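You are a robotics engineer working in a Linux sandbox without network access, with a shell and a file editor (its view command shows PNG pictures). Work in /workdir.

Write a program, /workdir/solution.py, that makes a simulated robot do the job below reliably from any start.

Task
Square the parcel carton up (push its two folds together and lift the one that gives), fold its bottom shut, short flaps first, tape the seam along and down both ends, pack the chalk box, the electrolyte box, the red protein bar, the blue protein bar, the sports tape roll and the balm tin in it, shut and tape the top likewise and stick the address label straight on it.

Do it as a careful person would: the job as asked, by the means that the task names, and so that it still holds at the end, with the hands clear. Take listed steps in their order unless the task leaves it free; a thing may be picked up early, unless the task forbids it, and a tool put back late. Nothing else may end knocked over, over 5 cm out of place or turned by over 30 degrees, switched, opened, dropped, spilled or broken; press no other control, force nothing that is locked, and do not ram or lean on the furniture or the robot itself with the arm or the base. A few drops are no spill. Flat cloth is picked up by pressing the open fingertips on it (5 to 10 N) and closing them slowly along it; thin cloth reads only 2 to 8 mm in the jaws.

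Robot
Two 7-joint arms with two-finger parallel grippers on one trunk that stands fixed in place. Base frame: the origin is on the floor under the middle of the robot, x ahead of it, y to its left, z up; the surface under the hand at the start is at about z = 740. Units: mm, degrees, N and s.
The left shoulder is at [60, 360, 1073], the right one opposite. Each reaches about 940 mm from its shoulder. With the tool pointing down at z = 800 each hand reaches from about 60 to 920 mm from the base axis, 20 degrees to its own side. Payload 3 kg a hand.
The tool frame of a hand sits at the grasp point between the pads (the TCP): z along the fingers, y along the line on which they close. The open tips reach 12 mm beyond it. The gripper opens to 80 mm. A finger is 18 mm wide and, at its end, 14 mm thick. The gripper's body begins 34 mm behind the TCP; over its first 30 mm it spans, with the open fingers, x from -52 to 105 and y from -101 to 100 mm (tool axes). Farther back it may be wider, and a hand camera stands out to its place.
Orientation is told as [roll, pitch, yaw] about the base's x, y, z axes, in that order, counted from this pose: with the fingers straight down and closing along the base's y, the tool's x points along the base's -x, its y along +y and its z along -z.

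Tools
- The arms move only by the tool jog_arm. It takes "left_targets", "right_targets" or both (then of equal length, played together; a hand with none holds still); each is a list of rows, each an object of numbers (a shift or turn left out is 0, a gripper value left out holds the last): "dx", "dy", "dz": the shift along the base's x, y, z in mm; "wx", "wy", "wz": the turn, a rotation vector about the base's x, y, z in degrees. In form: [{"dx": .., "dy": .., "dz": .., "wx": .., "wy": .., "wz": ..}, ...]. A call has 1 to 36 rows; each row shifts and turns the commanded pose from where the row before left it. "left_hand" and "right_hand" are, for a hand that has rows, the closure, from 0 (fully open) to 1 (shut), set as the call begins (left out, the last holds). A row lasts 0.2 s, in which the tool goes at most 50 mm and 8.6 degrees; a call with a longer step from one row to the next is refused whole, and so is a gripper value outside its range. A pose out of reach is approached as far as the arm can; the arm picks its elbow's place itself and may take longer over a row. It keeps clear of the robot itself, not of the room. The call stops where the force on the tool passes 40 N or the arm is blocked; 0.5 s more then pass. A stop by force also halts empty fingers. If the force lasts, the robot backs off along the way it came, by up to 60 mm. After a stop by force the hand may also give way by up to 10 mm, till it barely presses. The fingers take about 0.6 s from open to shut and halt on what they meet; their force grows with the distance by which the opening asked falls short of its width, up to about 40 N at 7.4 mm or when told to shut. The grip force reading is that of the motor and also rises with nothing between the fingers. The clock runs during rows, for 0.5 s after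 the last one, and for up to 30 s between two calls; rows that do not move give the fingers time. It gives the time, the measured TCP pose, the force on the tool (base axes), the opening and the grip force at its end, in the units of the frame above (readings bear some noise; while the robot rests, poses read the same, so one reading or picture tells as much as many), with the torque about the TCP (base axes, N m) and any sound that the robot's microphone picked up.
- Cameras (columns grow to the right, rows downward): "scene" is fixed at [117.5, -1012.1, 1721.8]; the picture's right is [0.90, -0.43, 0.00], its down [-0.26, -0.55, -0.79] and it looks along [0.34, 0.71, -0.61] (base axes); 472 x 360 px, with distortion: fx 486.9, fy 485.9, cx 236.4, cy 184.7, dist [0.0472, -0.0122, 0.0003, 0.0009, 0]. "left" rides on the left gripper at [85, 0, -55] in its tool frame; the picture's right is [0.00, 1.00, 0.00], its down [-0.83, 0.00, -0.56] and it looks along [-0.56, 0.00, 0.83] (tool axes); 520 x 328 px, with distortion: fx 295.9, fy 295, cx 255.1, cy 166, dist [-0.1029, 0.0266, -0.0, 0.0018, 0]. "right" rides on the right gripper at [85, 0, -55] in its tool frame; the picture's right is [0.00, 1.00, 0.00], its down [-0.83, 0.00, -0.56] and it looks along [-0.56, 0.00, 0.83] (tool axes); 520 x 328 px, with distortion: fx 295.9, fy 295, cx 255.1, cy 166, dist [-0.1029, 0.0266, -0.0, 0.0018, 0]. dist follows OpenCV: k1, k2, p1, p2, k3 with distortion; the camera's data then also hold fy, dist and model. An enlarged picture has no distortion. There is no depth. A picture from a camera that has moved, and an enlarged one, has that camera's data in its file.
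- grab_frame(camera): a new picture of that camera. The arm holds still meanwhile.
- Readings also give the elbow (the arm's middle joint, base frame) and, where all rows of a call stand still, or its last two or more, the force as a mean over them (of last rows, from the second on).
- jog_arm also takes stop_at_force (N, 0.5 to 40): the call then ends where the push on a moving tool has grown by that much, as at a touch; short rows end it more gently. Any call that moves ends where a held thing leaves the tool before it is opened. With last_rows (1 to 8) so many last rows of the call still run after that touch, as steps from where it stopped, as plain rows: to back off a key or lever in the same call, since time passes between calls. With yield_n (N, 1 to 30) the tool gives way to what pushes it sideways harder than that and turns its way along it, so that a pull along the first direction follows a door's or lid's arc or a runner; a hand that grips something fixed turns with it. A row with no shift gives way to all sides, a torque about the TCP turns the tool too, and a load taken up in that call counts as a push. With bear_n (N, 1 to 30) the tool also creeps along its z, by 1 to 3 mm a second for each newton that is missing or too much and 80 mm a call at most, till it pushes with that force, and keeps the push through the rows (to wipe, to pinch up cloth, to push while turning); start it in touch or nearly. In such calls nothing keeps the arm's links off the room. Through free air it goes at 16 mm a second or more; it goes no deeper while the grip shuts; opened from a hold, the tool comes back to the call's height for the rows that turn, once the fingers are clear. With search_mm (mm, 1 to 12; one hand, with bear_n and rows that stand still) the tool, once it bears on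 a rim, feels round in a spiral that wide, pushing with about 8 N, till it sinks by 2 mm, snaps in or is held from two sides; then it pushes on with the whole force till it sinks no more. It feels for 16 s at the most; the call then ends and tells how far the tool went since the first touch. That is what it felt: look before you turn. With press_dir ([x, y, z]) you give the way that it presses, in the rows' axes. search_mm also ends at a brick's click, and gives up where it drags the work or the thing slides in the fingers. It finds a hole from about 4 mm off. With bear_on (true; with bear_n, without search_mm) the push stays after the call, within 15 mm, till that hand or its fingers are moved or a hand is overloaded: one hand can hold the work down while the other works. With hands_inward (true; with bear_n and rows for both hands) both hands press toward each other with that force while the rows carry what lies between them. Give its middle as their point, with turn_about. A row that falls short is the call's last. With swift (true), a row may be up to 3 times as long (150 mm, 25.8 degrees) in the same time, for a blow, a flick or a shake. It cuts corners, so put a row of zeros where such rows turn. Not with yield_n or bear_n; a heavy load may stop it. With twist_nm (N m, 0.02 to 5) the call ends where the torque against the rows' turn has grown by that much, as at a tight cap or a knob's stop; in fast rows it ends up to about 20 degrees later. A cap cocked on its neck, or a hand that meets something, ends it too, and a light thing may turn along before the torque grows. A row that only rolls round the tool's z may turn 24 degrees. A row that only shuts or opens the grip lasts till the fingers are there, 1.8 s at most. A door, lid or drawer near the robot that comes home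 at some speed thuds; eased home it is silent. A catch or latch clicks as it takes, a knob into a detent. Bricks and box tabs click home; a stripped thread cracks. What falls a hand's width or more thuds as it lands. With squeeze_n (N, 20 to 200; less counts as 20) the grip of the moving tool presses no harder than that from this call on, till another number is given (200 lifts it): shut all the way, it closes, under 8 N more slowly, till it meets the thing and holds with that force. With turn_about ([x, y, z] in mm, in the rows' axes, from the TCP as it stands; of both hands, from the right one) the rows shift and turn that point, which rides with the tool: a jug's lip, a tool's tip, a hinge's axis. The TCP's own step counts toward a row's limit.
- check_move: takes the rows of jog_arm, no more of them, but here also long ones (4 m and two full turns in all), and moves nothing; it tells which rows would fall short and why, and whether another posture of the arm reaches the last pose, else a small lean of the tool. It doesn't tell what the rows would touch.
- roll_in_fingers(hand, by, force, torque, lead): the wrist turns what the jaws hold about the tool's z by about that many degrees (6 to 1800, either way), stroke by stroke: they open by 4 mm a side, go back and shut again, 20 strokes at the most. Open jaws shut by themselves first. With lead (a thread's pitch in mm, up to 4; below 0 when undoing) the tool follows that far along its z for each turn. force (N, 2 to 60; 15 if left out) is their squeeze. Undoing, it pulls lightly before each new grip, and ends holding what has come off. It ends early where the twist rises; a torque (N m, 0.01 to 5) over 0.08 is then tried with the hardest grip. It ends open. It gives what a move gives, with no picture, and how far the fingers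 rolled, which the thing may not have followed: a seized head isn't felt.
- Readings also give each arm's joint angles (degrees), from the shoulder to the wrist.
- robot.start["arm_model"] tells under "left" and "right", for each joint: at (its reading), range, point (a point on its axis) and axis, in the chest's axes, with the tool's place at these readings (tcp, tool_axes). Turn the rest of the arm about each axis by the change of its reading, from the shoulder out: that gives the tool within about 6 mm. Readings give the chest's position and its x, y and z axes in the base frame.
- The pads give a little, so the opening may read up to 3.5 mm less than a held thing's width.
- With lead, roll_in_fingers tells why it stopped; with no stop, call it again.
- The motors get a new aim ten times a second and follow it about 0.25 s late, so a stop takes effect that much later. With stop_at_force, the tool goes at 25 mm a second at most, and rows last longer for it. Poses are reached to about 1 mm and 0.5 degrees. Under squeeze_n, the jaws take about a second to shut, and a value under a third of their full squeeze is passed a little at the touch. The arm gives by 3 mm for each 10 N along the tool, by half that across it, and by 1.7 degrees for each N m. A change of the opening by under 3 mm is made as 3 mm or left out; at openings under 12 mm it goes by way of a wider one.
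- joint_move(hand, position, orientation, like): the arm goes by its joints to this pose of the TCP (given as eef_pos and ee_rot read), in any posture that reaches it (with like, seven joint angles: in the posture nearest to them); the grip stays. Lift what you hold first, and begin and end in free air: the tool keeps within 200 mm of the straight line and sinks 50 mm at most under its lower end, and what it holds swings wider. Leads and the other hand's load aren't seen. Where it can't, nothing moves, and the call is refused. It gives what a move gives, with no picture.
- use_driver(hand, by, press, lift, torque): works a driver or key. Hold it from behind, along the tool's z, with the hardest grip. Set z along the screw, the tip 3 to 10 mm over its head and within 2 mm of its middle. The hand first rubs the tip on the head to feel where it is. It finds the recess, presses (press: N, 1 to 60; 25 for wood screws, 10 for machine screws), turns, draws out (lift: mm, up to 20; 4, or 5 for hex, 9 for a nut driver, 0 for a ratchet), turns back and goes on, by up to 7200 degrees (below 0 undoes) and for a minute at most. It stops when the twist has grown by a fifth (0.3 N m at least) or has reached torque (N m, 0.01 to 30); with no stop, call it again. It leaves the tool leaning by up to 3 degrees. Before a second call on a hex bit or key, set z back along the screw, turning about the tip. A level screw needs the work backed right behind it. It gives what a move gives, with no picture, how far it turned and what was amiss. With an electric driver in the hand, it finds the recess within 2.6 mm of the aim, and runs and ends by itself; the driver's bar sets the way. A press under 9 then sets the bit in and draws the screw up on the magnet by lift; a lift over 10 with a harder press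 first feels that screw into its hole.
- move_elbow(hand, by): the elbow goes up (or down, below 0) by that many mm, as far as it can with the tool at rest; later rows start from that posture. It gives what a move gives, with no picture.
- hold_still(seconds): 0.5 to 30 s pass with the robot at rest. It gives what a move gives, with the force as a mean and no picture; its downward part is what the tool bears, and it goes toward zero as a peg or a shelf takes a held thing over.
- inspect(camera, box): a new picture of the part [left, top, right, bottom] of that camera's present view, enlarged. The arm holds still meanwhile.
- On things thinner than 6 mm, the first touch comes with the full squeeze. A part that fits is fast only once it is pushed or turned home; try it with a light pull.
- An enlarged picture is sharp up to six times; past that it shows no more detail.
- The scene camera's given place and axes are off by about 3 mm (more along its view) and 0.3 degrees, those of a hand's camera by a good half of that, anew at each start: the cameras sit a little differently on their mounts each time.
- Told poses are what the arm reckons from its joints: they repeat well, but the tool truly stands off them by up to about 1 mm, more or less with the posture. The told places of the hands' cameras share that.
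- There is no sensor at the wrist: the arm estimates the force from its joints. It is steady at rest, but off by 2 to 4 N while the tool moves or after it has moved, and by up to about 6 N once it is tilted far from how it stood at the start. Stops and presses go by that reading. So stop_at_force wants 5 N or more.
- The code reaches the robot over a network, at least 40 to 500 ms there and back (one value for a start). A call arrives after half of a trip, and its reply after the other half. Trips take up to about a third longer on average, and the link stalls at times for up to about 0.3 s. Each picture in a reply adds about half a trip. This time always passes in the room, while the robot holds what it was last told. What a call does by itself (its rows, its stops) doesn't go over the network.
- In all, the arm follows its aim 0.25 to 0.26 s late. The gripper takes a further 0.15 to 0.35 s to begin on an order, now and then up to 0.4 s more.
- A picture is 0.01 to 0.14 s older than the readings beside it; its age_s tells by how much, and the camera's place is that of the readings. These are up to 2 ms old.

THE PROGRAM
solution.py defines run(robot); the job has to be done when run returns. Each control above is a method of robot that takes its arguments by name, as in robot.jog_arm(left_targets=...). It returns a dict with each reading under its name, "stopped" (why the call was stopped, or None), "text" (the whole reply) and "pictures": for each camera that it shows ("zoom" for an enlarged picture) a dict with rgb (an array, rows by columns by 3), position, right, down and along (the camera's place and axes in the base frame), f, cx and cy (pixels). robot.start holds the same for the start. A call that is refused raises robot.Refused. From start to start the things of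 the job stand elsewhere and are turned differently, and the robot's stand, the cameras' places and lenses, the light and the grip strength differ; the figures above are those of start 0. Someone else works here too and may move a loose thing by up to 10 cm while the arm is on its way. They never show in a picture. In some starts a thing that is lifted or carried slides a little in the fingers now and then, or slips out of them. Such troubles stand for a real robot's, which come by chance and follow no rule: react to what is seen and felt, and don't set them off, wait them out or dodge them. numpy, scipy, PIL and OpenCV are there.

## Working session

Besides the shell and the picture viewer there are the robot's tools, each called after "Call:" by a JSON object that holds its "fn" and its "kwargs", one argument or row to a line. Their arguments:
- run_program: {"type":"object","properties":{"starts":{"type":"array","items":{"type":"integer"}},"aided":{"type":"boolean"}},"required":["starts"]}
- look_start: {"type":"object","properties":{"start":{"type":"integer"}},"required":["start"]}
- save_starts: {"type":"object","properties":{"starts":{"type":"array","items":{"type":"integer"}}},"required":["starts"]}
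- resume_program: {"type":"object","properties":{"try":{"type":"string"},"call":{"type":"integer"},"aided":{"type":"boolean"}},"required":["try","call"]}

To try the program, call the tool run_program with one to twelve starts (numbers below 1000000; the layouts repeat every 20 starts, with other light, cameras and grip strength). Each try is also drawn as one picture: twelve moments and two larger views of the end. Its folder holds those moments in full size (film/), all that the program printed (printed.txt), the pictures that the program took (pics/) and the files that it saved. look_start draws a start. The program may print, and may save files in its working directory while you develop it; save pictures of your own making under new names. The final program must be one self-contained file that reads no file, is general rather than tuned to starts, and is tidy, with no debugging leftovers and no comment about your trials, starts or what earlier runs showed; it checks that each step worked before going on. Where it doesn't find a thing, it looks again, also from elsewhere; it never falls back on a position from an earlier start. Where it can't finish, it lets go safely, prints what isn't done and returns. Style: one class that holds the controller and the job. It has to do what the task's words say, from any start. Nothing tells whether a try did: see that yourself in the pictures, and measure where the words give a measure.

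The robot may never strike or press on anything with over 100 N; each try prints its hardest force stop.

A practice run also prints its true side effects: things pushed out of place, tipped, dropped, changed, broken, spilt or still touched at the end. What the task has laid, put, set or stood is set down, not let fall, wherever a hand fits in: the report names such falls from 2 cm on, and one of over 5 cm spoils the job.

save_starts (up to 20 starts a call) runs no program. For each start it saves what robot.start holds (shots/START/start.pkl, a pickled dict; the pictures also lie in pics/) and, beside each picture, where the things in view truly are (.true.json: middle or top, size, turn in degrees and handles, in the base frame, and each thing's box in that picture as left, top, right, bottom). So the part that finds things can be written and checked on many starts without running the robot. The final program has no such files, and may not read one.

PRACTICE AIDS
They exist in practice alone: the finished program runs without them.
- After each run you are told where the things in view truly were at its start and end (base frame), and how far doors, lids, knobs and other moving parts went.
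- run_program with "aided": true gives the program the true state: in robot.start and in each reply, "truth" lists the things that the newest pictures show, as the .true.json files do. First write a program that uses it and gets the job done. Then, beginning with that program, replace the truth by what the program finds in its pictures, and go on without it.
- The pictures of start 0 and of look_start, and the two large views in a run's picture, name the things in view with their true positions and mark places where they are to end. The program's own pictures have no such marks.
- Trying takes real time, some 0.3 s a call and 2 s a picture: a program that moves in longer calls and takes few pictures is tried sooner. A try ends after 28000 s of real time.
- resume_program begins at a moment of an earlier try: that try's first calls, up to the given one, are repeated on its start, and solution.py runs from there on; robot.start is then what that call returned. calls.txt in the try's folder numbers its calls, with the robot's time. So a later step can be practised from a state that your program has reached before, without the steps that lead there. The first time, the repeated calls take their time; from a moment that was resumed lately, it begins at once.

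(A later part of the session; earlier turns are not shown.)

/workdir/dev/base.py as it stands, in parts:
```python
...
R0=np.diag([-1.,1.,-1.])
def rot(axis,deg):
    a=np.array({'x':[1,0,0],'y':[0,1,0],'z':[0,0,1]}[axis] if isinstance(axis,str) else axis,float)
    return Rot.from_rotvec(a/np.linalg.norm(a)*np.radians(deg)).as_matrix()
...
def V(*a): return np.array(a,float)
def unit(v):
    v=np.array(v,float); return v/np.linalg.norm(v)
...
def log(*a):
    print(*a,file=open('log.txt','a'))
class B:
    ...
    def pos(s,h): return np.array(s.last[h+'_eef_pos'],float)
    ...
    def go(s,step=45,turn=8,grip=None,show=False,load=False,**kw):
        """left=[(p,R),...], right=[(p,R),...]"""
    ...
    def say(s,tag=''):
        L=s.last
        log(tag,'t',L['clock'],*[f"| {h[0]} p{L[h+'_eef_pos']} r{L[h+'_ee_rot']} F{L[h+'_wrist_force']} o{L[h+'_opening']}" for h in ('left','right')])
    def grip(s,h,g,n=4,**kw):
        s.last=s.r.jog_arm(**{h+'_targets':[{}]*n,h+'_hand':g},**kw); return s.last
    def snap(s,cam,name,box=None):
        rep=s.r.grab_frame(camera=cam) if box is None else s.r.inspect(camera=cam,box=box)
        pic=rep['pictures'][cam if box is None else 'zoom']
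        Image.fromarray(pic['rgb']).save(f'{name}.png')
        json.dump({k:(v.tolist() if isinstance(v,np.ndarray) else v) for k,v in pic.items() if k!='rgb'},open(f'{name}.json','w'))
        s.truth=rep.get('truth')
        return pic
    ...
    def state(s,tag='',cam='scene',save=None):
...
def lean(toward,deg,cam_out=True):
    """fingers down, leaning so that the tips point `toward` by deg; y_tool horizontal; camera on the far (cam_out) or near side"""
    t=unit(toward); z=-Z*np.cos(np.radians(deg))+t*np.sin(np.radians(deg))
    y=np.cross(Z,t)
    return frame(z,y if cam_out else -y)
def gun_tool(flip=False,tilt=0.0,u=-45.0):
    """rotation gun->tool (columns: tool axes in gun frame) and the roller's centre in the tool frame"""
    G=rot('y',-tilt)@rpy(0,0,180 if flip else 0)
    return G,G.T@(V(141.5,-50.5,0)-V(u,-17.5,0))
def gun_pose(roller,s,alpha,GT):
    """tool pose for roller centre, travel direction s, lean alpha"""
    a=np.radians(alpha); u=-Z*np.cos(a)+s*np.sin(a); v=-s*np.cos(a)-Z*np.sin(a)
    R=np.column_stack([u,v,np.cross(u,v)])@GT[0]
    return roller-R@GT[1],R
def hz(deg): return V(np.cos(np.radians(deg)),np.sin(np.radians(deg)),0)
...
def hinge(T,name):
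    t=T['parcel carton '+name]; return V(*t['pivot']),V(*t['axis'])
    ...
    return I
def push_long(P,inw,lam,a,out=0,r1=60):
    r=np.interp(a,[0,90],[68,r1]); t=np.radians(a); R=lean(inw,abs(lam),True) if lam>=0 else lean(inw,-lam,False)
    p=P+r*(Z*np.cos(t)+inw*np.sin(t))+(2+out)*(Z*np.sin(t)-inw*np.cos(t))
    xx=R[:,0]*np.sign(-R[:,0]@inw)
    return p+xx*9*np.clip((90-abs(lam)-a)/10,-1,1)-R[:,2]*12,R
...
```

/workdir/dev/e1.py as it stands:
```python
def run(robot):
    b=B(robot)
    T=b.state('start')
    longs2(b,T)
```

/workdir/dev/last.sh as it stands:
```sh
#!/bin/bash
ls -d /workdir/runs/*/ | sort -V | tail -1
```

```bash
cd /workdir
python3 - <<'E'
s=open('/workdir/dev/base.py').read()
i=s.index('def push_long'); s=s[:i]
s+='''def tip_on(p,nrm,R,half=(9,14)):
    """TCP pose whose closed fingertip corner rests on the plane (p,nrm)"""
    k=-R.T@nrm; c=V(half[0]*np.clip(k[0]/.15,-1,1),half[1]*np.clip(k[1]/.15,-1,1),12)
    return p-R@c,R
def push_long(P,inw,R,a,out=0,r1=60):
    r=np.interp(a,[0,90],[68,r1]); t=np.radians(a); nrm=Z*np.sin(t)-inw*np.cos(t)
    return tip_on(P+r*(Z*np.cos(t)+inw*np.sin(t))+(2+out)*nrm,nrm,R)
def longs2(b,T,end='bottom',psi=28):
    P=[hinge(T,f'{s} {end} flap')[0] for s in('front','back')]; P.sort(key=lambda p:p[0])
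    ax=hinge(T,f'front {end} flap')[1]; n=unit(np.cross(ax,Z)); n*=np.sign(n[0]); c=(P[0]+P[1])/2; m=np.cross(Z,n)
    Rh=lean(-n,psi,False); hold=lambda h:(c-n*3+Z*(h-2+15),Rh)
    b.go(left=[(b.pos('left')+V(0,20,60),R0),hold(130)],right=[(b.pos('right')+V(-30,-80,60),R0),(V(430,-260,1080),R0)],grip={'left':0.0,'right':1.0})
    b.go(left=hold(40)); b.go(left=hold(-4),step=8); b.state('held',save='l0'); b.say()
    Rr=rot(n,20)@lean(n,25); Q=P[0]-m*100
    b.go(right=[(push_long(Q,n,Rr,0,40)[0]+V(0,-40,0),Rr),push_long(Q,n,Rr,0,15)])
    log(b.last['left_joint angles'],b.last['right_joint angles'])
    def arc(h,P,n,R,al,**kw):
        for a0,a1 in zip(al,al[1:]):
            b.go(**{h:[push_long(P,n,R,a,**kw) for a in np.linspace(a0,a1,4)[1:]]},step=15,load=True); b.state(f'{h} b{a1}',save=f'l{h[0]}{a1}')
            if b.last['stopped']: raise SystemExit
    arc('right',Q,n,Rr,(0,10,20,35,50),r1=50); b.snap('left','h50')
    b.go(left=[(hold(60)[0]+m*10,Rh),(hold(130)[0]+n*10+m*60,Rh)]); b.state('left off')
    arc('right',Q,n,Rr,(50,70,90),r1=50)
    T=b.state('x'); P1=max([hinge(T,f'{s} {end} flap')[0] for s in('front','back') if f'parcel carton {s} {end} flap' in T],key=lambda p:p[0])
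    if P1[0]<c[0]: P1=P[1]
    Rl=lean(n,0); Q=P1+m*90
    p,R=push_long(Q,-n,Rl,0,15)
    b.go(left=[(p+Z*60,R),(p,R)],grip={'left':1.0})
    arc('left',Q,-n,Rl,(0,20,45,70,90),r1=50)
    b.go(left=(b.pos('left')+V(10,20,130),None),right=(b.pos('right')+V(-50,-20,110),None),step=25); b.state('off',save='l9')
'''
open('/workdir/dev/base.py','w').write(s)
E
cat dev/base.py dev/e1.py > solution.py
```

```text
(no output)
```

Call:
{"fn": "resume_program", "kwargs": {
  "try": "029_start2",
  "call": 45,
  "aided": true
}}

```text
start 2: the program ran to its end; ended at 96 s after 31 calls; force stops 1, the hardest at 51 N; side effects: starter back bottom is still touched; starter front bottom is still touched; picture: runs/032_start2/film.png
truly, at the start (base frame, mm): parcel carton middle [638.0, 65.0, 742.0], turned -90.0 degrees; chalk box middle [781.0, 230.0, 757.0], turned -137.0 degrees; parcel carton inside top [593.0, 65.0, 828.0], turned -90.0 degrees; electrolyte box middle [664.0, 394.0, 753.0], turned -116.0 degrees; red protein bar middle [500.0, 233.0, 749.0], turned -135.0 degrees; blue protein bar middle [462.0, 345.0, 749.0], turned 85.0 degrees; sports tape roll middle [777.0, 352.0, 752.0], turned -139.0 degrees; balm tin middle [608.0, 276.0, 751.0], turned 174.0 degrees; address label middle [713.0, -465.0, 815.0], turned -90.0 degrees; red tape gun middle [637.0, -306.0, 769.0], turned 2.0 degrees; parcel carton back wall middle [638.0, -105.0, 752.0], turned to 178.0 degrees (shut 90.0, open 0.0); parcel carton back top flap middle [732.0, -105.0, 752.0], turned to 0.0 degrees (shut 90.0, open 0.0); parcel carton back bottom flap middle [544.0, -105.0, 752.0], turned to 0.0 degrees (shut 90.0, open 0.0); label feeder middle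 [739.0, -465.0, 777.0], turned -90.0 degrees; parcel carton front top flap middle [732.0, 65.0, 742.0], turned to 0.0 degrees (shut 90.0, open 0.0); parcel carton front bottom flap middle [544.0, 65.0, 742.0], turned to 0.0 degrees (shut 90.0, open 0.0)
truly, at the end (base frame, mm): parcel carton middle [554.0, -32.0, 876.0], turned -63.0 degrees; parcel carton inside top [631.0, 8.0, 921.0], turned -63.0 degrees; electrolyte box middle [664.0, 394.0, 753.0], turned -116.0 degrees; red protein bar middle [500.0, 233.0, 749.0], turned -135.0 degrees; sports tape roll middle [777.0, 352.0, 752.0], turned -139.0 degrees; balm tin middle [608.0, 276.0, 751.0], turned 174.0 degrees; address label middle [713.0, -465.0, 815.0], turned -90.0 degrees; parcel carton back bottom flap middle [705.0, 43.0, 970.0], turned to 6.7 degrees (shut 90.0, open 0.0); parcel carton front bottom flap middle [557.0, -30.0, 970.0], turned to 4.4 degrees (shut 90.0, open 0.0); parcel carton right bottom flap middle [668.0, -65.0, 934.0], turned to 75.2 degrees (shut 90.0, open 0.0); parcel carton left bottom flap middle [594.0, 80.0, 940.0], turned to 66.9 degrees (shut 90.0, open 0.0); parcel carton back wall middle [710.0, 45.0, 876.0], turned to 90.7 degrees (shut 90.0, open 0.0); parcel carton right wall middle [687.0, -102.0, 876.0], turned to 89.3 degrees (shut 90.0, open 0.0); parcel carton left wall middle [577.0, 116.0, 876.0], turned to 89.3 degrees (shut 90.0, open 0.0); parcel carton front top flap middle [554.0, -31.0, 783.0], turned to 1.0 degrees (shut 90.0, open 0.0); parcel carton right top flap middle [686.0, -102.0, 787.0], turned to -0.0 degrees (shut 90.0, open 0.0)
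truly, parts that move: parcel carton back wall turns from 90 (shut) to 0 (open) degrees: 178 at the start, 90.6 to 178 on the way, 90.7 at the end; parcel carton back top flap turns from 90 (shut) to 0 (open) degrees: 0 at the start, -0.3 to 0 on the way, -0.1 at the end; parcel carton back bottom flap turns from 90 (shut) to 0 (open) degrees: 0 at the start, -1.3 to 7.3 on the way, 6.7 at the end; parcel carton front top flap turns from 90 (shut) to 0 (open) degrees: 0 at the start, -1.1 to 3.1 on the way, 1 at the end; parcel carton front bottom flap turns from 90 (shut) to 0 (open) degrees: 0 at the start, -1.4 to 7.6 on the way, 4.4 at the end; parcel carton right bottom flap turns from 90 (shut) to 0 (open) degrees: 75.2 at the start, 75.1 to 93.8 on the way, 75.2 at the end; parcel carton left bottom flap turns from 90 (shut) to 0 (open) degrees: 66.6 at the start, 66.6 to 92.8 on the way, 66.9 at the end; parcel carton right wall turns from 90 (shut) to 0 (open) degrees: 87.7 at the start, 87.7 to 89.4 on the way, 89.3 at the end
```

```bash
cd /workdir; cut -c1-300 $(dev/last.sh)/log.txt | tail -22
```

```text
start c [516.0, -23.0, 876.0] -87.0 90 fbf=-1.4 kbf=-1.3 kw=92.3 lbf=66.6 lw=87.7 rbf=75.2 rw=87.7 FL [-3, -2, 0] FR [0, 0, -1]
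held c [516.0, -14.0, 876.0] -87.0 90 fbf=-1.4 ftf=0.8 kbf=-1.3 kw=92.3 lbf=92.7 lw=87.7 rbf=93.2 rw=87.7 FL [-1, -1, 4] FR [3, 0, -1]
 t 75.0 | l p[600.8, -21.5, 936.3] r[-0.1, 28.0, 2.7] F[-1.2, -0.7, 3.9] o79.8 | r p[430.1, -259.8, 1079.4] r[0.4, 0.2, 0.2] F[2.6, 0.0, -1.2] o0.0
[33.5, 43.8, -4.3, 71.5, 17.7, 89.1, 28.4] [62.8, -14.2, -37.9, 155.8, -9.2, 5.0, 34.2]
right b10 c [519.0, -17.0, 876.0] -85.0 90 fbf=4.0 ftf=0.5 kbf=-1.3 kw=92.3 lbf=92.5 lw=87.7 rbf=93.1 rw=87.7 FL [2, -1, 4] FR [-2, -2, 0]
right b20 c [523.0, -21.0, 876.0] -82.0 90 fbf=5.7 ftf=0.5 kbf=-1.3 kw=92.3 lbf=92.6 lw=87.7 rbf=93.4 rw=87.7 FL [2, 1, 3] FR [-2, -4, 1]
right b35 c [531.0, -21.0, 876.0] -79.0 90 fbf=7.6 ftf=-0.5 kbf=-1.3 kw=92.3 lbf=92.3 lw=87.7 rbf=93.2 rw=87.7 FL [2, 0, 3] FR [-3, -2, 4]
right b50 c [539.0, -24.0, 876.0] -74.0 90 fbf=6.0 ftf=-0.8 kbf=-1.3 kw=92.3 lbf=92.8 lw=87.7 rbf=93.8 rw=87.7 FL [4, 1, 2] FR [-5, -3, 5]
left off c [542.0, -23.0, 876.0] -72.0 90 fbf=1.0 ftf=-0.7 kbf=-1.3 kw=92.2 lbf=79.5 lw=87.8 rbf=75.3 rw=87.8 FL [0, 0, 0] FR [0, 1, 0]
right b70 c [556.0, -25.0, 876.0] -69.0 90 fbf=1.1 ftf=-0.7 kbf=-1.3 kw=92.2 lbf=79.4 lw=87.8 rbf=75.2 rw=87.8 FL [-1, -1, 0] FR [0, 0, -1]
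right b90 c [563.0, -25.0, 876.0] -68.0 90 fbf=1.6 ftf=-1.1 kbf=-1.3 kw=92.0 lbf=74.9 lw=88.0 rbf=75.1 rw=88.0 FL [-1, 0, 0] FR [-1, 0, 1]
x c [563.0, -25.0, 876.0] -68.0 90 fbf=1.6 ftf=-1.1 kbf=-1.3 kw=92.0 lbf=74.8 lw=88.0 rbf=75.1 rw=88.0 FL [-1, 0, 0] FR [-1, 0, 1]
left b20 c [564.0, -25.0, 876.0] -67.0 90 fbf=1.2 ftf=-1.1 kbf=-1.3 kw=92.0 lbf=69.0 lw=88.0 rbf=75.1 rw=88.0 FL [0, 2, 0] FR [0, 0, 0]
left b45 c [556.0, -29.0, 876.0] -65.0 90 fbf=3.9 ftf=1.6 kbf=6.0 kw=90.9 lbf=67.0 lw=89.1 rbf=75.2 rw=89.1 FL [2, 2, 1] FR [-1, -1, 1]
left b70 c [554.0, -31.0, 876.0] -64.0 90 fbf=4.7 ftf=3.1 kbf=7.3 kw=90.6 lbf=67.0 lw=89.4 rbf=75.2 rw=89.4 FL [8, 2, 28] FR [-4, -3, 1]
STOPPED stopped in row 3 (left hand): the force on the tool passed its limit at 51 N (the readings are from after the stop); the commanded pose is now the measured one
left b90 c [554.0, -32.0, 876.0] -63.0 90 fbf=4.4 ftf=1.0 kbf=6.9 kw=90.7 lbf=66.9 lw=89.3 rbf=75.2 rw=89.3 FL [2, 4, 2] FR [-4, -3, 2]
```

```bash
cd /workdir
python3 - <<'E'
s=open('/workdir/dev/base.py').read()
i=s.index('def longs2'); s=s[:i]
s+='''def longs2(b,T,end='bottom',psi=24):
    P=[hinge(T,f'{s} {end} flap')[0] for s in('front','back')]; P.sort(key=lambda p:p[0])
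    ax=hinge(T,f'front {end} flap')[1]; n=unit(np.cross(ax,Z)); n*=np.sign(n[0]); c=(P[0]+P[1])/2; m=np.cross(Z,n)
    Rh=lean(-n,psi,False); hold=lambda h:(c+Z*(h-2+14.6),Rh)
    Rp=lean(m,70,False)
    def pin(a,out=0):
        Q=rot(m,a); return P[0]-m*(98+out)+Q@Z*60,Q@Rp
    b.go(left=[(b.pos('left')+V(0,20,60),R0),hold(130)],right=[(b.pos('right')+V(0,-60,30),None),(pin(0,110)[0]+Z*30,Rp),pin(0,50)],grip={'left':0.0,'right':0.6})
    b.go(right=pin(0),step=20); b.grip('right',1.0); b.state('pinched'); b.say()
    b.go(left=hold(40)); b.go(left=hold(-3),step=8); b.state('held',save='l0'); b.say()
    log(b.last['left_joint angles'],b.last['right_joint angles'])
    def arc(h,f,al):
        for a0,a1 in zip(al,al[1:]):
            b.go(**{h:[f(a) for a in np.linspace(a0,a1,4)[1:]]},step=15,load=True); b.state(f'{h} b{a1}',save=f'l{h[0]}{a1}'); log(b.last[h+'_ft_torque'],b.last[h+'_opening'])
            if b.last['stopped']: raise SystemExit
    arc('right',pin,(0,10,20,30,45))
    b.go(left=[(hold(60)[0]+m*10+n*15,Rh),(hold(130)[0]+n*20+m*60,Rh)]); b.state('left off')
    arc('right',pin,(45,58))
    Rl=lean(-m,25,True)
    def push(a,out=0,r=60):
        t=np.radians(a); return P[1]+m*85+r*(Z*np.cos(t)-n*np.sin(t))+(2+out)*(Z*np.sin(t)+n*np.cos(t))-n*40+Z*14.7,Rl
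    b.go(left=[(push(0,20)[0]+Z*70,Rl),push(0,20)])
    arc('left',push,(0,20,35,52))
    b.grip('right',0.8); b.go(right=(pin(58,70)[0],None),step=20); b.state('right off')
    top=c+m*85+Z*(2+14.7)
    b.go(left=(top+Z*3,Rl),step=6,load=True,grip={'left':0.2}); b.state('down'); b.say()
    b.go(left=(top-Z*6,Rl),step=3,load=True); b.state('shut',save='l9'); b.say()
    b.go(right=[(b.pos('right')+V(0,-60,100),Rp),(V(550,-330,1050),R0)])
'''
open('/workdir/dev/base.py','w').write(s)
E
cat dev/base.py dev/e1.py > solution.py
```

```text
(no output)
```

Call:
{"fn": "resume_program", "kwargs": {
  "try": "029_start2",
  "call": 45,
  "aided": true
}}

```text
start 2: the program ran to its end; ended at 110 s after 35 calls; force stops 2, the hardest at 48 N; side effects: starter back bottom is still touched; picture: runs/033_start2/film.png
truly, at the start (base frame, mm): parcel carton middle [638.0, 65.0, 742.0], turned -90.0 degrees; chalk box middle [781.0, 230.0, 757.0], turned -137.0 degrees; parcel carton inside top [593.0, 65.0, 828.0], turned -90.0 degrees; electrolyte box middle [664.0, 394.0, 753.0], turned -116.0 degrees; red protein bar middle [500.0, 233.0, 749.0], turned -135.0 degrees; blue protein bar middle [462.0, 345.0, 749.0], turned 85.0 degrees; sports tape roll middle [777.0, 352.0, 752.0], turned -139.0 degrees; balm tin middle [608.0, 276.0, 751.0], turned 174.0 degrees; address label middle [713.0, -465.0, 815.0], turned -90.0 degrees; red tape gun middle [637.0, -306.0, 769.0], turned 2.0 degrees; parcel carton back wall middle [638.0, -105.0, 752.0], turned to 178.0 degrees (shut 90.0, open 0.0); parcel carton back top flap middle [732.0, -105.0, 752.0], turned to 0.0 degrees (shut 90.0, open 0.0); parcel carton back bottom flap middle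 [544.0, -105.0, 752.0], turned to 0.0 degrees (shut 90.0, open 0.0); label feeder middle [739.0, -465.0, 777.0], turned -90.0 degrees; parcel carton front top flap middle [732.0, 65.0, 742.0], turned to 0.0 degrees (shut 90.0, open 0.0); parcel carton front bottom flap middle [544.0, 65.0, 742.0], turned to 0.0 degrees (shut 90.0, open 0.0)
truly, at the end (base frame, mm): parcel carton middle [470.0, -28.0, 877.0], turned -83.0 degrees; chalk box middle [781.0, 231.0, 757.0], turned -138.0 degrees; parcel carton inside top [556.0, -17.0, 921.0], turned -83.0 degrees; electrolyte box middle [664.0, 394.0, 753.0], turned -116.0 degrees; blue protein bar middle [462.0, 345.0, 749.0], turned 85.0 degrees; sports tape roll middle [777.0, 352.0, 752.0], turned -139.0 degrees; address label middle [713.0, -465.0, 815.0], turned -90.0 degrees; parcel carton back bottom flap middle [638.0, -7.0, 970.0], turned to 6.2 degrees (shut 90.0, open 0.0); parcel carton left bottom flap middle [546.0, 61.0, 927.0], turned to 85.8 degrees (shut 90.0, open 0.0); parcel carton left wall middle [541.0, 103.0, 877.0], turned to 89.8 degrees (shut 90.0, open 0.0); parcel carton back wall middle [643.0, -7.0, 876.0], turned to 90.2 degrees (shut 90.0, open 0.0); parcel carton front bottom flap middle [494.0, -25.0, 964.0], turned to 32.6 degrees (shut 90.0, open 0.0); parcel carton right bottom flap middle [567.0, -96.0, 927.0], turned to 85.2 degrees (shut 90.0, open 0.0); parcel carton left top flap middle [541.0, 103.0, 787.0], turned to 0.0 degrees (shut 90.0, open 0.0); parcel carton back top flap middle [641.0, -7.0, 783.0], turned to 1.4 degrees (shut 90.0, open 0.0); parcel carton right wall middle [572.0, -138.0, 877.0], turned to 89.8 degrees (shut 90.0, open 0.0)
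truly, parts that move: parcel carton back wall turns from 90 (shut) to 0 (open) degrees: 178 at the start, 90.2 to 178 on the way, 90.2 at the end; parcel carton back top flap turns from 90 (shut) to 0 (open) degrees: 0 at the start, -1.9 to 1.4 on the way, 1.4 at the end; parcel carton back bottom flap turns from 90 (shut) to 0 (open) degrees: 0 at the start, -1.3 to 18.3 on the way, 6.2 at the end; parcel carton front top flap turns from 90 (shut) to 0 (open) degrees: 0 at the start, 0 to 3.2 on the way, 3.2 at the end; parcel carton front bottom flap turns from 90 (shut) to 0 (open) degrees: 0 at the start, -1.4 to 60.8 on the way, 32.6 at the end; parcel carton right bottom flap turns from 90 (shut) to 0 (open) degrees: 75.2 at the start, 75.2 to 92.5 on the way, 85.2 at the end; parcel carton left bottom flap turns from 90 (shut) to 0 (open) degrees: 66.6 at the start, 66.6 to 92.4 on the way, 85.8 at the end; parcel carton right wall turns from 90 (shut) to 0 (open) degrees: 87.7 at the start, 87.4 to 89.8 on the way, 89.8 at the end
```

```bash
cd /workdir; cut -c1-300 $(dev/last.sh)/log.txt | tail -42
```

```text
start c [516.0, -23.0, 876.0] -87.0 90 fbf=-1.4 kbf=-1.3 kw=92.3 lbf=66.6 lw=87.7 rbf=75.2 rw=87.7 FL [-3, -2, 0] FR [0, 0, -1]
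pinched c [516.0, -23.0, 876.0] -87.0 90 fbf=-0.3 ftf=0.8 kbf=-1.3 kw=92.6 lbf=66.6 lw=87.4 rbf=75.2 rw=87.4 FL [2, 0, 1] FR [0, -3, 1]
 t 76.8 | l p[603.3, -22.3, 1070.0] r[0.0, 23.6, 2.8] F[1.5, -0.2, 0.8] o80.0 | r p[521.0, -120.2, 987.2] r[0.6, 69.7, -86.5] F[-0.5, -2.9, 0.7] o3.5
held c [516.0, -23.0, 876.0] -87.0 90 ftf=0.7 kbf=-1.3 kw=92.3 lbf=92.4 lw=87.7 rbf=92.5 rw=87.7 FL [0, 0, 4] FR [-1, -3, 1]
 t 79.9 | l p[603.2, -21.1, 936.9] r[0.0, 24.1, 3.2] F[-0.5, -0.4, 3.5] o80.0 | r p[520.9, -120.2, 987.2] r[0.2, 69.7, -86.9] F[-1.3, -2.7, 1.0] o3.5
[34.4, 41.2, -4.6, 75.7, 16.1, 84.0, 29.0] [42.5, 8.3, -34.1, 135.6, 84.6, 74.2, 39.4]
right b10 c [517.0, -23.0, 876.0] -87.0 90 fbf=9.0 ftf=0.7 kbf=-1.3 kw=92.3 lbf=92.3 lw=87.7 rbf=92.5 rw=87.7 FL [0, -2, 2] FR [-4, -1, 1]
[-0.31, -0.44, -0.33] 3.5
right b20 c [517.0, -23.0, 876.0] -87.0 90 fbf=19.0 ftf=0.5 kbf=-1.3 kw=92.3 lbf=92.3 lw=87.7 rbf=92.5 rw=87.7 FL [1, -1, 3] FR [-3, -1, 1]
[-0.02, -0.29, -0.26] 3.5
right b30 c [517.0, -23.0, 876.0] -87.0 90 fbf=28.6 ftf=0.6 kbf=-1.3 kw=92.3 lbf=92.3 lw=87.7 rbf=92.4 rw=87.7 FL [2, -2, 2] FR [-2, 0, 2]
[-0.1, -0.36, -0.15] 3.5
right b45 c [518.0, -24.0, 876.0] -87.0 90 fbf=43.5 ftf=0.3 kbf=-1.3 kw=91.7 lbf=92.4 lw=88.3 rbf=92.5 rw=88.3 FL [1, -1, 2] FR [-2, -3, 4]
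[-0.26, -0.72, -0.4] 3.5
left off c [518.0, -23.0, 876.0] -87.0 90 fbf=43.8 ftf=0.4 kbf=-1.3 kw=91.4 lbf=88.1 lw=88.6 rbf=85.4 rw=88.6 FL [0, 0, 0] FR [-2, -2, 4]
right b58 c [517.0, -23.0, 876.0] -87.0 90 fbf=57.3 ftf=0.5 kbf=-1.3 kw=90.7 lbf=88.2 lw=89.3 rbf=87.4 rw=89.3 FL [0, 0, 1] FR [-3, -1, 2]
[-0.11, -0.32, -0.3] 3.5
left b20 c [511.0, -26.0, 876.0] -84.0 90 fbf=58.0 ftf=1.0 kbf=8.3 ktf=0.5 kw=92.0 lbf=89.0 lw=88.0 rbf=86.7 rw=88.0 FL [4, 0, 3] FR [-4, -3, 2]
[0.35, 0.12, 0.02] 80.0
left b35 c [506.0, -29.0, 876.0] -82.0 90 fbf=58.4 ftf=1.3 kbf=13.6 kw=91.8 lbf=88.9 lw=88.2 rbf=86.8 rw=88.2 FL [6, 2, 5] FR [-5, -4, 1]
[0.17, -0.2, -0.04] 80.0
left b52 c [500.0, -33.0, 876.0] -79.0 90 fbf=59.7 ftf=3.2 kbf=18.3 kw=91.7 lbf=88.9 lw=88.3 rbf=87.0 rw=88.3 FL [7, 2, 12] FR [-6, -4, -1]
[0.42, -0.16, 0.2] 80.0
right off c [494.0, -34.0, 876.0] -79.0 90 fbf=60.8 kbf=15.5 kw=91.7 lbf=89.0 lw=88.3 rbf=87.1 rw=88.3 FL [0, 1, 11] FR [0, 1, -2]
STOPPED stopped in row 5 (left hand): the force on the tool passed its limit at 48 N (the readings are from after the stop); the commanded pose is now the measured one
down c [477.0, -33.0, 877.0] -81.0 90 fbf=32.6 kbf=5.6 kw=90.3 lbf=85.8 lw=89.7 rbf=85.2 rw=89.7 FL [-1, 0, 6] FR [0, 0, -2]
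 t 101.6 | l p[604.7, 63.0, 985.3] r[4.8, -23.9, -88.1] F[-1.2, -0.4, 5.7] o64.0 | r p[575.7, -188.6, 957.9] r[-78.1, 30.0, -153.7] F[0.1, -0.4, -2.1] o16.0
STOPPED stopped in row 10 (left hand): the force on the tool passed its limit at 45 N (the readings are from after the stop); the commanded pose is now the measured one
shut c [470.0, -28.0, 877.0] -83.0 90 fbf=32.6 kbf=6.3 kw=90.2 lbf=85.8 lw=89.8 rbf=85.2 rw=89.8 FL [-2, 0, 8] FR [0, -1, -1]
 t 104.2 | l p[607.7, 63.5, 985.3] r[6.1, -23.8, -88.7] F[-1.7, 0.3, 7.5] o65.5 | r p[575.5, -188.5, 958.0] r[-78.1, 30.0, -153.7] F[0.0, -0.9, -1.3] o16.0
```

```bash
cd /workdir
python3 - <<'E'
s=open('/workdir/dev/base.py').read()
i=s.index('def longs2'); s=s[:i]
s+='''def longs2(b,T,end='bottom',psi=24):
    P=[hinge(T,f'{s} {end} flap')[0] for s in('front','back')]; P.sort(key=lambda p:p[0])
    ax=hinge(T,f'front {end} flap')[1]; n=unit(np.cross(ax,Z)); n*=np.sign(n[0]); c=(P[0]+P[1])/2; m=np.cross(Z,n)
    Rh=lean(-n,psi,False); hold=lambda h:(c+Z*(h-2+14.6),Rh)
    Rp=lean(m,70,False)
    def pin(k,a,out=0):
        Q=rot(m,a*(1-2*k)); return P[k]-m*(98+out)+Q@Z*68,Q@Rp
    b.go(left=[(b.pos('left')+V(0,20,60),R0),hold(130)],right=[(b.pos('right')+V(0,-60,30),None),(pin(0,0,110)[0]+Z*30,Rp),pin(0,0,50)],grip={'left':0.0,'right':0.6})
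    b.go(right=pin(0,0),step=20); b.grip('right',1.0)
    b.go(left=hold(40)); b.go(left=hold(-3),step=8)
    def arc(k,a0,a1):
        b.go(right=[pin(k,a) for a in np.linspace(a0,a1,8)[1:]],step=15,load=True); b.state(f'b{a1}',save=f'l{k}{a1}')
        if b.last['stopped']: raise SystemExit
    arc(0,0,40)
    Rl=lean(-m,25,True); top=c+m*85+Z*(2+14.7)
    b.go(left=[(hold(60)[0]+m*10+n*15,Rh),(hold(130)[0]+n*20+m*60,Rh),(top+Z*130,Rl)]); b.state('left off')
    arc(0,40,76)
    b.go(right=(pin(0,76,60)[0],None),step=10,grip={'right':0.9}); b.state('right off')
    b.go(right=pin(1,0,50),grip={'right':0.6}); b.go(right=pin(1,0),step=20); b.grip('right',1.0)
    arc(1,0,40); arc(1,40,76)
    b.go(left=(top+Z*70,Rl)); b.go(left=(top+Z*14,Rl),step=8,load=True); b.state('down',save='l8')
    b.go(right=(pin(1,76,60)[0],None),step=10,grip={'right':0.9}); b.state('right off')
    b.go(left=(top,Rl),step=3,load=True,grip={'left':0.2}); b.state('shut'); b.say()
    b.go(left=(top-Z*6,Rl),step=3,load=True); b.state('shut',save='l9'); b.say()
    b.go(right=[(b.pos('right')+V(0,-60,100),Rp),(V(550,-330,1050),R0)]); b.state('end')
'''
open('/workdir/dev/base.py','w').write(s)
E
cat dev/base.py dev/e1.py > solution.py
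```

```text
(no output)
```

Call:
{"fn": "resume_program", "kwargs": {
  "try": "029_start2",
  "call": 45,
  "aided": true
}}

```text
start 2: the program ran to its end; ended at 98 s after 19 calls; force stops 0; side effects: starter front bottom is still touched; picture: runs/034_start2/film.png
truly, at the start (base frame, mm): parcel carton middle [638.0, 65.0, 742.0], turned -90.0 degrees; chalk box middle [781.0, 230.0, 757.0], turned -137.0 degrees; parcel carton inside top [593.0, 65.0, 828.0], turned -90.0 degrees; electrolyte box middle [664.0, 394.0, 753.0], turned -116.0 degrees; red protein bar middle [500.0, 233.0, 749.0], turned -135.0 degrees; blue protein bar middle [462.0, 345.0, 749.0], turned 85.0 degrees; sports tape roll middle [777.0, 352.0, 752.0], turned -139.0 degrees; balm tin middle [608.0, 276.0, 751.0], turned 174.0 degrees; address label middle [713.0, -465.0, 815.0], turned -90.0 degrees; red tape gun middle [637.0, -306.0, 769.0], turned 2.0 degrees; parcel carton back wall middle [638.0, -105.0, 752.0], turned to 178.0 degrees (shut 90.0, open 0.0); parcel carton back top flap middle [732.0, -105.0, 752.0], turned to 0.0 degrees (shut 90.0, open 0.0); parcel carton back bottom flap middle [544.0, -105.0, 752.0], turned to 0.0 degrees (shut 90.0, open 0.0); label feeder middle [739.0, -465.0, 777.0], turned -90.0 degrees; parcel carton front top flap middle [732.0, 65.0, 742.0], turned to 0.0 degrees (shut 90.0, open 0.0); parcel carton front bottom flap middle [544.0, 65.0, 742.0], turned to 0.0 degrees (shut 90.0, open 0.0)
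truly, at the end (base frame, mm): parcel carton middle [618.0, -25.0, 876.0], turned -90.0 degrees; chalk box middle [781.0, 231.0, 757.0], turned -138.0 degrees; parcel carton inside top [705.0, -25.0, 921.0], turned -90.0 degrees; electrolyte box middle [664.0, 394.0, 753.0], turned -116.0 degrees; red protein bar middle [500.0, 233.0, 749.0], turned -135.0 degrees; blue protein bar middle [462.0, 345.0, 749.0], turned 85.0 degrees; balm tin middle [608.0, 276.0, 751.0], turned 174.0 degrees; address label middle [713.0, -465.0, 815.0], turned -90.0 degrees; parcel carton right bottom flap middle [706.0, -106.0, 926.0], turned to 85.8 degrees (shut 90.0, open 0.0); parcel carton front bottom flap middle [650.0, -25.0, 956.0], turned to 47.8 degrees (shut 90.0, open 0.0); parcel carton right wall middle [705.0, -149.0, 876.0], turned to 88.4 degrees (shut 90.0, open 0.0); parcel carton back bottom flap middle [792.0, -29.0, 970.0], turned to -1.2 degrees (shut 90.0, open 0.0); parcel carton left bottom flap middle [704.0, 52.0, 924.0], turned to 88.4 degrees (shut 90.0, open 0.0); parcel carton back wall middle [791.0, -29.0, 876.0], turned to 91.6 degrees (shut 90.0, open 0.0); parcel carton front top flap middle [619.0, -25.0, 783.0], turned to 1.1 degrees (shut 90.0, open 0.0); parcel carton left wall middle [705.0, 95.0, 876.0], turned to 88.4 degrees (shut 90.0, open 0.0)
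truly, parts that move: parcel carton back wall turns from 90 (shut) to 0 (open) degrees: 178 at the start, 89.4 to 178 on the way, 91.6 at the end; parcel carton back top flap turns from 90 (shut) to 0 (open) degrees: 0 at the start, 0 to 1.8 on the way, 1.1 at the end; parcel carton back bottom flap turns from 90 (shut) to 0 (open) degrees: 0 at the start, -2.4 to 0 on the way, -1.2 at the end; parcel carton front top flap turns from 90 (shut) to 0 (open) degrees: 0 at the start, -1.4 to 2.3 on the way, 1.1 at the end; parcel carton front bottom flap turns from 90 (shut) to 0 (open) degrees: 0 at the start, -1.4 to 75.9 on the way, 47.8 at the end; parcel carton right bottom flap turns from 90 (shut) to 0 (open) degrees: 75.2 at the start, 75.2 to 99 on the way, 85.8 at the end; parcel carton left bottom flap turns from 90 (shut) to 0 (open) degrees: 66.6 at the start, 66.6 to 91.9 on the way, 88.4 at the end; parcel carton right wall turns from 90 (shut) to 0 (open) degrees: 87.7 at the start, 87.4 to 90.6 on the way, 88.4 at the end
```

```bash
cd /workdir; cut -c1-300 $(dev/last.sh)/log.txt | tail -42; tail -3 $(dev/last.sh)/calls.txt
```

```text
start c [516.0, -23.0, 876.0] -87.0 90 fbf=-1.4 kbf=-1.3 kw=92.3 lbf=66.6 lw=87.7 rbf=75.2 rw=87.7 FL [-3, -2, 0] FR [0, 0, -1]
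b40 c [517.0, -23.0, 876.0] -87.0 90 fbf=39.0 ftf=0.5 kbf=-1.3 kw=92.3 lbf=91.9 lw=87.7 rbf=92.1 rw=87.7 FL [-1, 0, 2] FR [-2, 0, 3]
left off c [517.0, -23.0, 876.0] -87.0 90 fbf=39.2 ftf=0.6 kbf=-1.3 ktf=0.4 kw=92.3 lbf=88.7 lw=87.7 rbf=83.7 rw=87.7 FL [-2, -1, 0] FR [-1, 0, 3]
b76 c [520.0, -23.0, 876.0] -87.0 90 fbf=71.0 kbf=-2.4 ktf=1.8 kw=89.4 lbf=88.4 lw=90.6 rbf=88.9 rw=90.6 FL [-1, 0, 0] FR [-3, -4, 15]
right off c [516.0, -66.0, 903.0] -86.0 90 fbf=75.9 ftf=2.3 kbf=-1.6 ktf=0.4 kw=89.5 lbf=88.8 lw=90.5 rbf=98.9 rw=90.5 FL [-2, 0, 1] FR [-1, 1, 7]
STOPPED stopped in row 6 (right hand): the held thing left the tool; the commanded pose is now the measured one
b40 c [618.0, -25.0, 876.0] -90.0 90 fbf=47.8 ftf=1.1 kbf=-1.2 ktf=1.1 kw=91.6 lbf=88.4 lw=88.4 rbf=85.8 rw=88.4 FL [-1, -1, 0] FR [1, 0, 1]
62 96.0 s jog_arm
63 97.7 s jog_arm
64 97.8 s grab_frame
```

```bash
cd /workdir
python3 - <<'E'
s=open('/workdir/dev/base.py').read()
i=s.index("    arc(0,40,76)"); s=s[:i]
s+='''    arc(0,40,68); arc(0,68,38)
    b.grip('right',0.6); b.go(right=(pin(0,38,55)[0],None),step=15); b.state('right off')
    b.go(right=pin(1,0,50)); b.go(right=pin(1,0),step=20); b.grip('right',1.0)
    arc(1,0,68); arc(1,68,48)
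    b.go(left=(top+Z*75-n*5,Rl)); b.go(left=(top+Z*42,Rl),step=8,load=True); b.state('down',save='l8')
    b.grip('right',0.7); b.go(right=(pin(1,48,55)[0],None),step=15); b.state('right off')
    b.go(left=(top,Rl),step=6,load=True,grip={'left':0.2}); b.state('shut'); b.say()
    b.go(left=(top-Z*6,Rl),step=3,load=True); b.state('shut',save='l9'); b.say()
    b.go(right=[(b.pos('right')+V(0,-60,100),Rp),(V(550,-330,1050),R0)]); b.state('end')
'''
open('/workdir/dev/base.py','w').write(s)
E
cat dev/base.py dev/e1.py > solution.py
```

```text
(no output)
```

Call:
{"fn": "resume_program", "kwargs": {
  "try": "029_start2",
  "call": 45,
  "aided": true
}}

```text
start 2: the program ran to its end; ended at 119 s after 36 calls; force stops 0; side effects: starter back bottom is still touched; starter front bottom is still touched; picture: runs/035_start2/film.png
truly, at the start (base frame, mm): parcel carton middle [638.0, 65.0, 742.0], turned -90.0 degrees; chalk box middle [781.0, 230.0, 757.0], turned -137.0 degrees; parcel carton inside top [593.0, 65.0, 828.0], turned -90.0 degrees; electrolyte box middle [664.0, 394.0, 753.0], turned -116.0 degrees; red protein bar middle [500.0, 233.0, 749.0], turned -135.0 degrees; blue protein bar middle [462.0, 345.0, 749.0], turned 85.0 degrees; sports tape roll middle [777.0, 352.0, 752.0], turned -139.0 degrees; balm tin middle [608.0, 276.0, 751.0], turned 174.0 degrees; address label middle [713.0, -465.0, 815.0], turned -90.0 degrees; red tape gun middle [637.0, -306.0, 769.0], turned 2.0 degrees; parcel carton back wall middle [638.0, -105.0, 752.0], turned to 178.0 degrees (shut 90.0, open 0.0); parcel carton back top flap middle [732.0, -105.0, 752.0], turned to 0.0 degrees (shut 90.0, open 0.0); parcel carton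 back bottom flap middle [544.0, -105.0, 752.0], turned to 0.0 degrees (shut 90.0, open 0.0); label feeder middle [739.0, -465.0, 777.0], turned -90.0 degrees; parcel carton front top flap middle [732.0, 65.0, 742.0], turned to 0.0 degrees (shut 90.0, open 0.0); parcel carton front bottom flap middle [544.0, 65.0, 742.0], turned to 0.0 degrees (shut 90.0, open 0.0)
truly, at the end (base frame, mm): parcel carton middle [516.0, -24.0, 876.0], turned -88.0 degrees; chalk box middle [781.0, 231.0, 757.0], turned -138.0 degrees; parcel carton inside top [602.0, -20.0, 921.0], turned -88.0 degrees; electrolyte box middle [664.0, 394.0, 753.0], turned -116.0 degrees; sports tape roll middle [777.0, 352.0, 752.0], turned -139.0 degrees; address label middle [713.0, -465.0, 815.0], turned -90.0 degrees; parcel carton left bottom flap middle [599.0, 58.0, 923.0], turned to 89.7 degrees (shut 90.0, open 0.0); parcel carton left wall middle [598.0, 101.0, 876.0], turned to 89.6 degrees (shut 90.0, open 0.0); parcel carton front bottom flap middle [559.0, -22.0, 927.0], turned to 90.0 degrees (shut 90.0, open 0.0); parcel carton back bottom flap middle [646.0, -20.0, 927.0], turned to 90.0 degrees (shut 90.0, open 0.0); parcel carton back wall middle [689.0, -18.0, 876.0], turned to 90.4 degrees (shut 90.0, open 0.0); parcel carton left top flap middle [598.0, 101.0, 787.0], turned to 0.0 degrees (shut 90.0, open 0.0); parcel carton right bottom flap middle [606.0, -99.0, 923.0], turned to 89.7 degrees (shut 90.0, open 0.0); parcel carton front top flap middle [516.0, -24.0, 783.0], turned to 1.0 degrees (shut 90.0, open 0.0); parcel carton right wall middle [607.0, -143.0, 876.0], turned to 89.6 degrees (shut 90.0, open 0.0); parcel carton right top flap middle [607.0, -143.0, 787.0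], turned to -0.0 degrees (shut 90.0, open 0.0)
truly, parts that move: parcel carton back wall turns from 90 (shut) to 0 (open) degrees: 178 at the start, 90.4 to 178 on the way, 90.4 at the end; parcel carton back top flap turns from 90 (shut) to 0 (open) degrees: 0 at the start, 0 to 1.5 on the way, 1.1 at the end; parcel carton back bottom flap turns from 90 (shut) to 0 (open) degrees: 0 at the start, -2.1 to 90 on the way, 90 at the end; parcel carton front top flap turns from 90 (shut) to 0 (open) degrees: 0 at the start, 0 to 1.4 on the way, 1 at the end; parcel carton front bottom flap turns from 90 (shut) to 0 (open) degrees: 0 at the start, -1.4 to 90 on the way, 90 at the end; parcel carton right bottom flap turns from 90 (shut) to 0 (open) degrees: 75.2 at the start, 75.2 to 92.1 on the way, 89.7 at the end; parcel carton left bottom flap turns from 90 (shut) to 0 (open) degrees: 66.6 at the start, 66.6 to 91.9 on the way, 89.7 at the end; parcel carton right wall turns from 90 (shut) to 0 (open) degrees: 87.7 at the start, 87.4 to 89.6 on the way, 89.6 at the end
```

```bash
cd /workdir; cut -c1-300 $(dev/last.sh)/log.txt | tail -42; tail -3 $(dev/last.sh)/calls.txt
```

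```text
start c [516.0, -23.0, 876.0] -87.0 90 fbf=-1.4 kbf=-1.3 kw=92.3 lbf=66.6 lw=87.7 rbf=75.2 rw=87.7 FL [-3, -2, 0] FR [0, 0, -1]
b40 c [517.0, -23.0, 876.0] -87.0 90 fbf=39.0 ftf=0.5 kbf=-1.3 kw=92.3 lbf=91.9 lw=87.7 rbf=92.1 rw=87.7 FL [-1, 0, 2] FR [-2, 0, 3]
left off c [517.0, -23.0, 876.0] -87.0 90 fbf=39.2 ftf=0.6 kbf=-1.3 ktf=0.4 kw=92.3 lbf=88.7 lw=87.7 rbf=83.7 rw=87.7 FL [-2, -1, 0] FR [-1, 0, 3]
b68 c [517.0, -23.0, 876.0] -87.0 90 fbf=67.0 ftf=0.8 kbf=-2.1 ktf=0.7 kw=90.7 lbf=88.7 lw=89.3 rbf=88.2 rw=89.3 FL [-2, -1, 0] FR [-3, -1, 4]
b38 c [517.0, -23.0, 876.0] -87.0 90 fbf=37.7 ftf=0.9 kbf=-1.5 ktf=0.7 kw=90.8 lbf=87.1 lw=89.2 rbf=85.2 rw=89.2 FL [-2, 0, 0] FR [0, -2, 0]
right off c [517.0, -23.0, 876.0] -87.0 90 fbf=31.5 ftf=0.9 kbf=-1.5 ktf=0.7 kw=90.8 lbf=86.6 lw=89.2 rbf=84.1 rw=89.2 FL [-1, 0, 1] FR [-1, 1, -1]
b68 c [516.0, -22.0, 876.0] -87.0 90 fbf=27.2 ftf=1.4 kbf=67.5 kw=91.1 lbf=88.0 lw=88.9 rbf=88.9 rw=88.9 FL [-2, -2, 1] FR [0, -1, 4]
b48 c [516.0, -22.0, 876.0] -87.0 90 fbf=27.2 ftf=0.9 kbf=47.8 ktf=1.3 kw=91.1 lbf=86.7 lw=88.9 rbf=88.1 rw=88.9 FL [-2, -2, 1] FR [-1, -1, -1]
down c [516.0, -24.0, 876.0] -88.0 90 fbf=46.4 kbf=48.1 kw=90.6 lbf=87.5 lw=89.4 rbf=87.6 rw=89.4 FL [-2, -1, 6] FR [-1, -1, 0]
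right off c [516.0, -24.0, 876.0] -88.0 90 fbf=46.5 kbf=48.1 kw=90.6 lbf=87.5 lw=89.4 rbf=87.6 rw=89.4 FL [-2, 0, 6] FR [0, 0, -1]
shut c [516.0, -24.0, 876.0] -88.0 90 fbf=83.3 ftf=0.7 kbf=83.3 kw=90.4 lbf=89.4 lw=89.6 rbf=89.4 rw=89.6 FL [-1, -1, 12] FR [0, 0, -1]
 t 113.0 | l p[599.5, 62.9, 950.0] r[0.2, -25.0, -87.1] F[-1.4, -1.1, 12.2] o63.5 | r p[646.8, -174.6, 973.0] r[73.0, 39.0, -23.4] F[0.2, 0.1, -0.9] o24.5
shut c [516.0, -24.0, 876.0] -88.0 90 fbf=89.8 ftf=0.7 kbf=89.8 kw=90.4 lbf=89.7 lw=89.6 rbf=89.7 rw=89.6 FL [-1, -1, 12] FR [0, 0, -1]
 t 114.1 | l p[599.9, 62.8, 944.0] r[0.1, -25.0, -87.1] F[-0.8, -0.9, 12.5] o63.0 | r p[646.8, -174.6, 973.0] r[73.0, 39.0, -23.4] F[0.3, 0.3, -1.1] o24.5
end c [516.0, -24.0, 876.0] -88.0 90 fbf=90.0 ftf=1.0 kbf=90.0 kw=90.4 lbf=89.7 lw=89.6 rbf=89.7 rw=89.6 FL [0, -1, 13] FR [0, 1, 1]
79 114.2 s grab_frame
80 119.1 s jog_arm
81 119.2 s grab_frame
```

```bash
cd /workdir
cat >> dev/base.py <<'E'
def get_gun(b,u=-45):
    g=b.state(None,cam='right').get('red tape gun') or b.state(None)['red tape gun']
    Q=rot('z',g['yaw']); p=V(*g['centre'])+Q@V(u,-17.5,0); R=Q@R0
    b.go(right=[(p+Z*120,R),(p+Z*30,R)],grip={'right':0.3}); b.go(right=(p,R),step=10); b.grip('right',1.0,n=6)
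    b.go(right=(p+Z*40,R),step=5); b.go(right=(p+Z*200,R),step=15); b.say('gun')
    n=unit([1,0,-1])
    b.go(right=[(V(500,-340,1080),R0),(V(540,-320,1110),rot(n,-60)@R0),(V(560,-260,1130),rot(n,-120)@R0),(V(590,-250,1130),rot(n,-180)@R0)],step=30,turn=6)
    log(b.last['right_joint angles'])
E
cat > dev/e1.py <<'E'
def run(robot):
    b=B(robot)
    get_gun(b); T=b.state('ready'); GT=gun_tool()
    s=hz(92.2); W=V(607,-143,929)-s*1.75
    P=lambda a,h,al=5: gun_pose(W+s*a+Z*h,s,al,GT)
    b.go(right=P(-30,-50)); b.state('before'); b.snap('right','r0'); b.snap('left','l0'); b.say()
E
cat dev/base.py dev/e1.py > solution.py
```

```text
(no output)
```

Call:
{"fn": "resume_program", "kwargs": {
  "try": "035_start2",
  "call": 81,
  "aided": true
}}

```text
start 2: the program crashed; ended at 120 s after 2 calls; force stops 0; side effects: starter back bottom is still touched; starter front bottom is still touched; picture: runs/036_start2/film.png
truly, at the start (base frame, mm): parcel carton middle [638.0, 65.0, 742.0], turned -90.0 degrees; chalk box middle [781.0, 230.0, 757.0], turned -137.0 degrees; parcel carton inside top [593.0, 65.0, 828.0], turned -90.0 degrees; electrolyte box middle [664.0, 394.0, 753.0], turned -116.0 degrees; red protein bar middle [500.0, 233.0, 749.0], turned -135.0 degrees; blue protein bar middle [462.0, 345.0, 749.0], turned 85.0 degrees; sports tape roll middle [777.0, 352.0, 752.0], turned -139.0 degrees; balm tin middle [608.0, 276.0, 751.0], turned 174.0 degrees; address label middle [713.0, -465.0, 815.0], turned -90.0 degrees; red tape gun middle [637.0, -306.0, 769.0], turned 2.0 degrees; parcel carton back wall middle [638.0, -105.0, 752.0], turned to 178.0 degrees (shut 90.0, open 0.0); parcel carton back top flap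 middle [732.0, -105.0, 752.0], turned to 0.0 degrees (shut 90.0, open 0.0); parcel carton back bottom flap middle [544.0, -105.0, 752.0], turned to 0.0 degrees (shut 90.0, open 0.0); label feeder middle [739.0, -465.0, 777.0], turned -90.0 degrees; parcel carton front top flap middle [732.0, 65.0, 742.0], turned to 0.0 degrees (shut 90.0, open 0.0); parcel carton front bottom flap middle [544.0, 65.0, 742.0], turned to 0.0 degrees (shut 90.0, open 0.0)
truly, at the end (base frame, mm): parcel carton middle [516.0, -24.0, 876.0], turned -88.0 degrees; chalk box middle [781.0, 231.0, 757.0], turned -138.0 degrees; parcel carton inside top [602.0, -20.0, 921.0], turned -88.0 degrees; electrolyte box middle [664.0, 394.0, 753.0], turned -116.0 degrees; sports tape roll middle [777.0, 352.0, 752.0], turned -139.0 degrees; address label middle [713.0, -465.0, 815.0], turned -90.0 degrees; parcel carton left bottom flap middle [599.0, 58.0, 923.0], turned to 89.7 degrees (shut 90.0, open 0.0); parcel carton left wall middle [598.0, 101.0, 876.0], turned to 89.6 degrees (shut 90.0, open 0.0); parcel carton front bottom flap middle [559.0, -22.0, 927.0], turned to 90.0 degrees (shut 90.0, open 0.0); parcel carton back bottom flap middle [646.0, -20.0, 927.0], turned to 90.0 degrees (shut 90.0, open 0.0); parcel carton back wall middle [689.0, -18.0, 876.0], turned to 90.4 degrees (shut 90.0, open 0.0); parcel carton left top flap middle [598.0, 101.0, 787.0], turned to 0.0 degrees (shut 90.0, open 0.0); parcel carton right bottom flap middle [606.0, -99.0, 923.0], turned to 89.7 degrees (shut 90.0, open 0.0); parcel carton front top flap middle [516.0, -24.0, 783.0], turned to 1.0 degrees (shut 90.0, open 0.0); parcel carton right wall middle [607.0, -143.0, 876.0], turned to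 89.6 degrees (shut 90.0, open 0.0); parcel carton right top flap middle [607.0, -143.0, 787.0], turned to -0.0 degrees (shut 90.0, open 0.0)
truly, parts that move: parcel carton back wall turns from 90 (shut) to 0 (open) degrees: 178 at the start, 90.4 to 178 on the way, 90.4 at the end; parcel carton back top flap turns from 90 (shut) to 0 (open) degrees: 0 at the start, 0 to 1.5 on the way, 0.9 at the end; parcel carton back bottom flap turns from 90 (shut) to 0 (open) degrees: 0 at the start, -2.1 to 90 on the way, 90 at the end; parcel carton front top flap turns from 90 (shut) to 0 (open) degrees: 0 at the start, 0 to 1 on the way, 1 at the end; parcel carton front bottom flap turns from 90 (shut) to 0 (open) degrees: 0 at the start, -1.4 to 90 on the way, 90 at the end; parcel carton right bottom flap turns from 90 (shut) to 0 (open) degrees: 75.2 at the start, 75.2 to 92.1 on the way, 89.7 at the end; parcel carton left bottom flap turns from 90 (shut) to 0 (open) degrees: 66.6 at the start, 66.6 to 91.9 on the way, 89.7 at the end; parcel carton right wall turns from 90 (shut) to 0 (open) degrees: 87.7 at the start, 87.4 to 89.6 on the way, 89.6 at the end
Traceback (most recent call last):
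  File "solution.py", line 244, in run
    get_gun(b); T=b.state('ready'); GT=gun_tool()
    ~~~~~~~^^^
  File "solution.py", line 235, in get_gun
    g=b.state(None,cam='right').get('red tape gun') or b.state(None)['red tape gun']
                                                       ~~~~~~~~~~~~~^^^^^^^^^^^^^^^^
KeyError: 'red tape gun'
```

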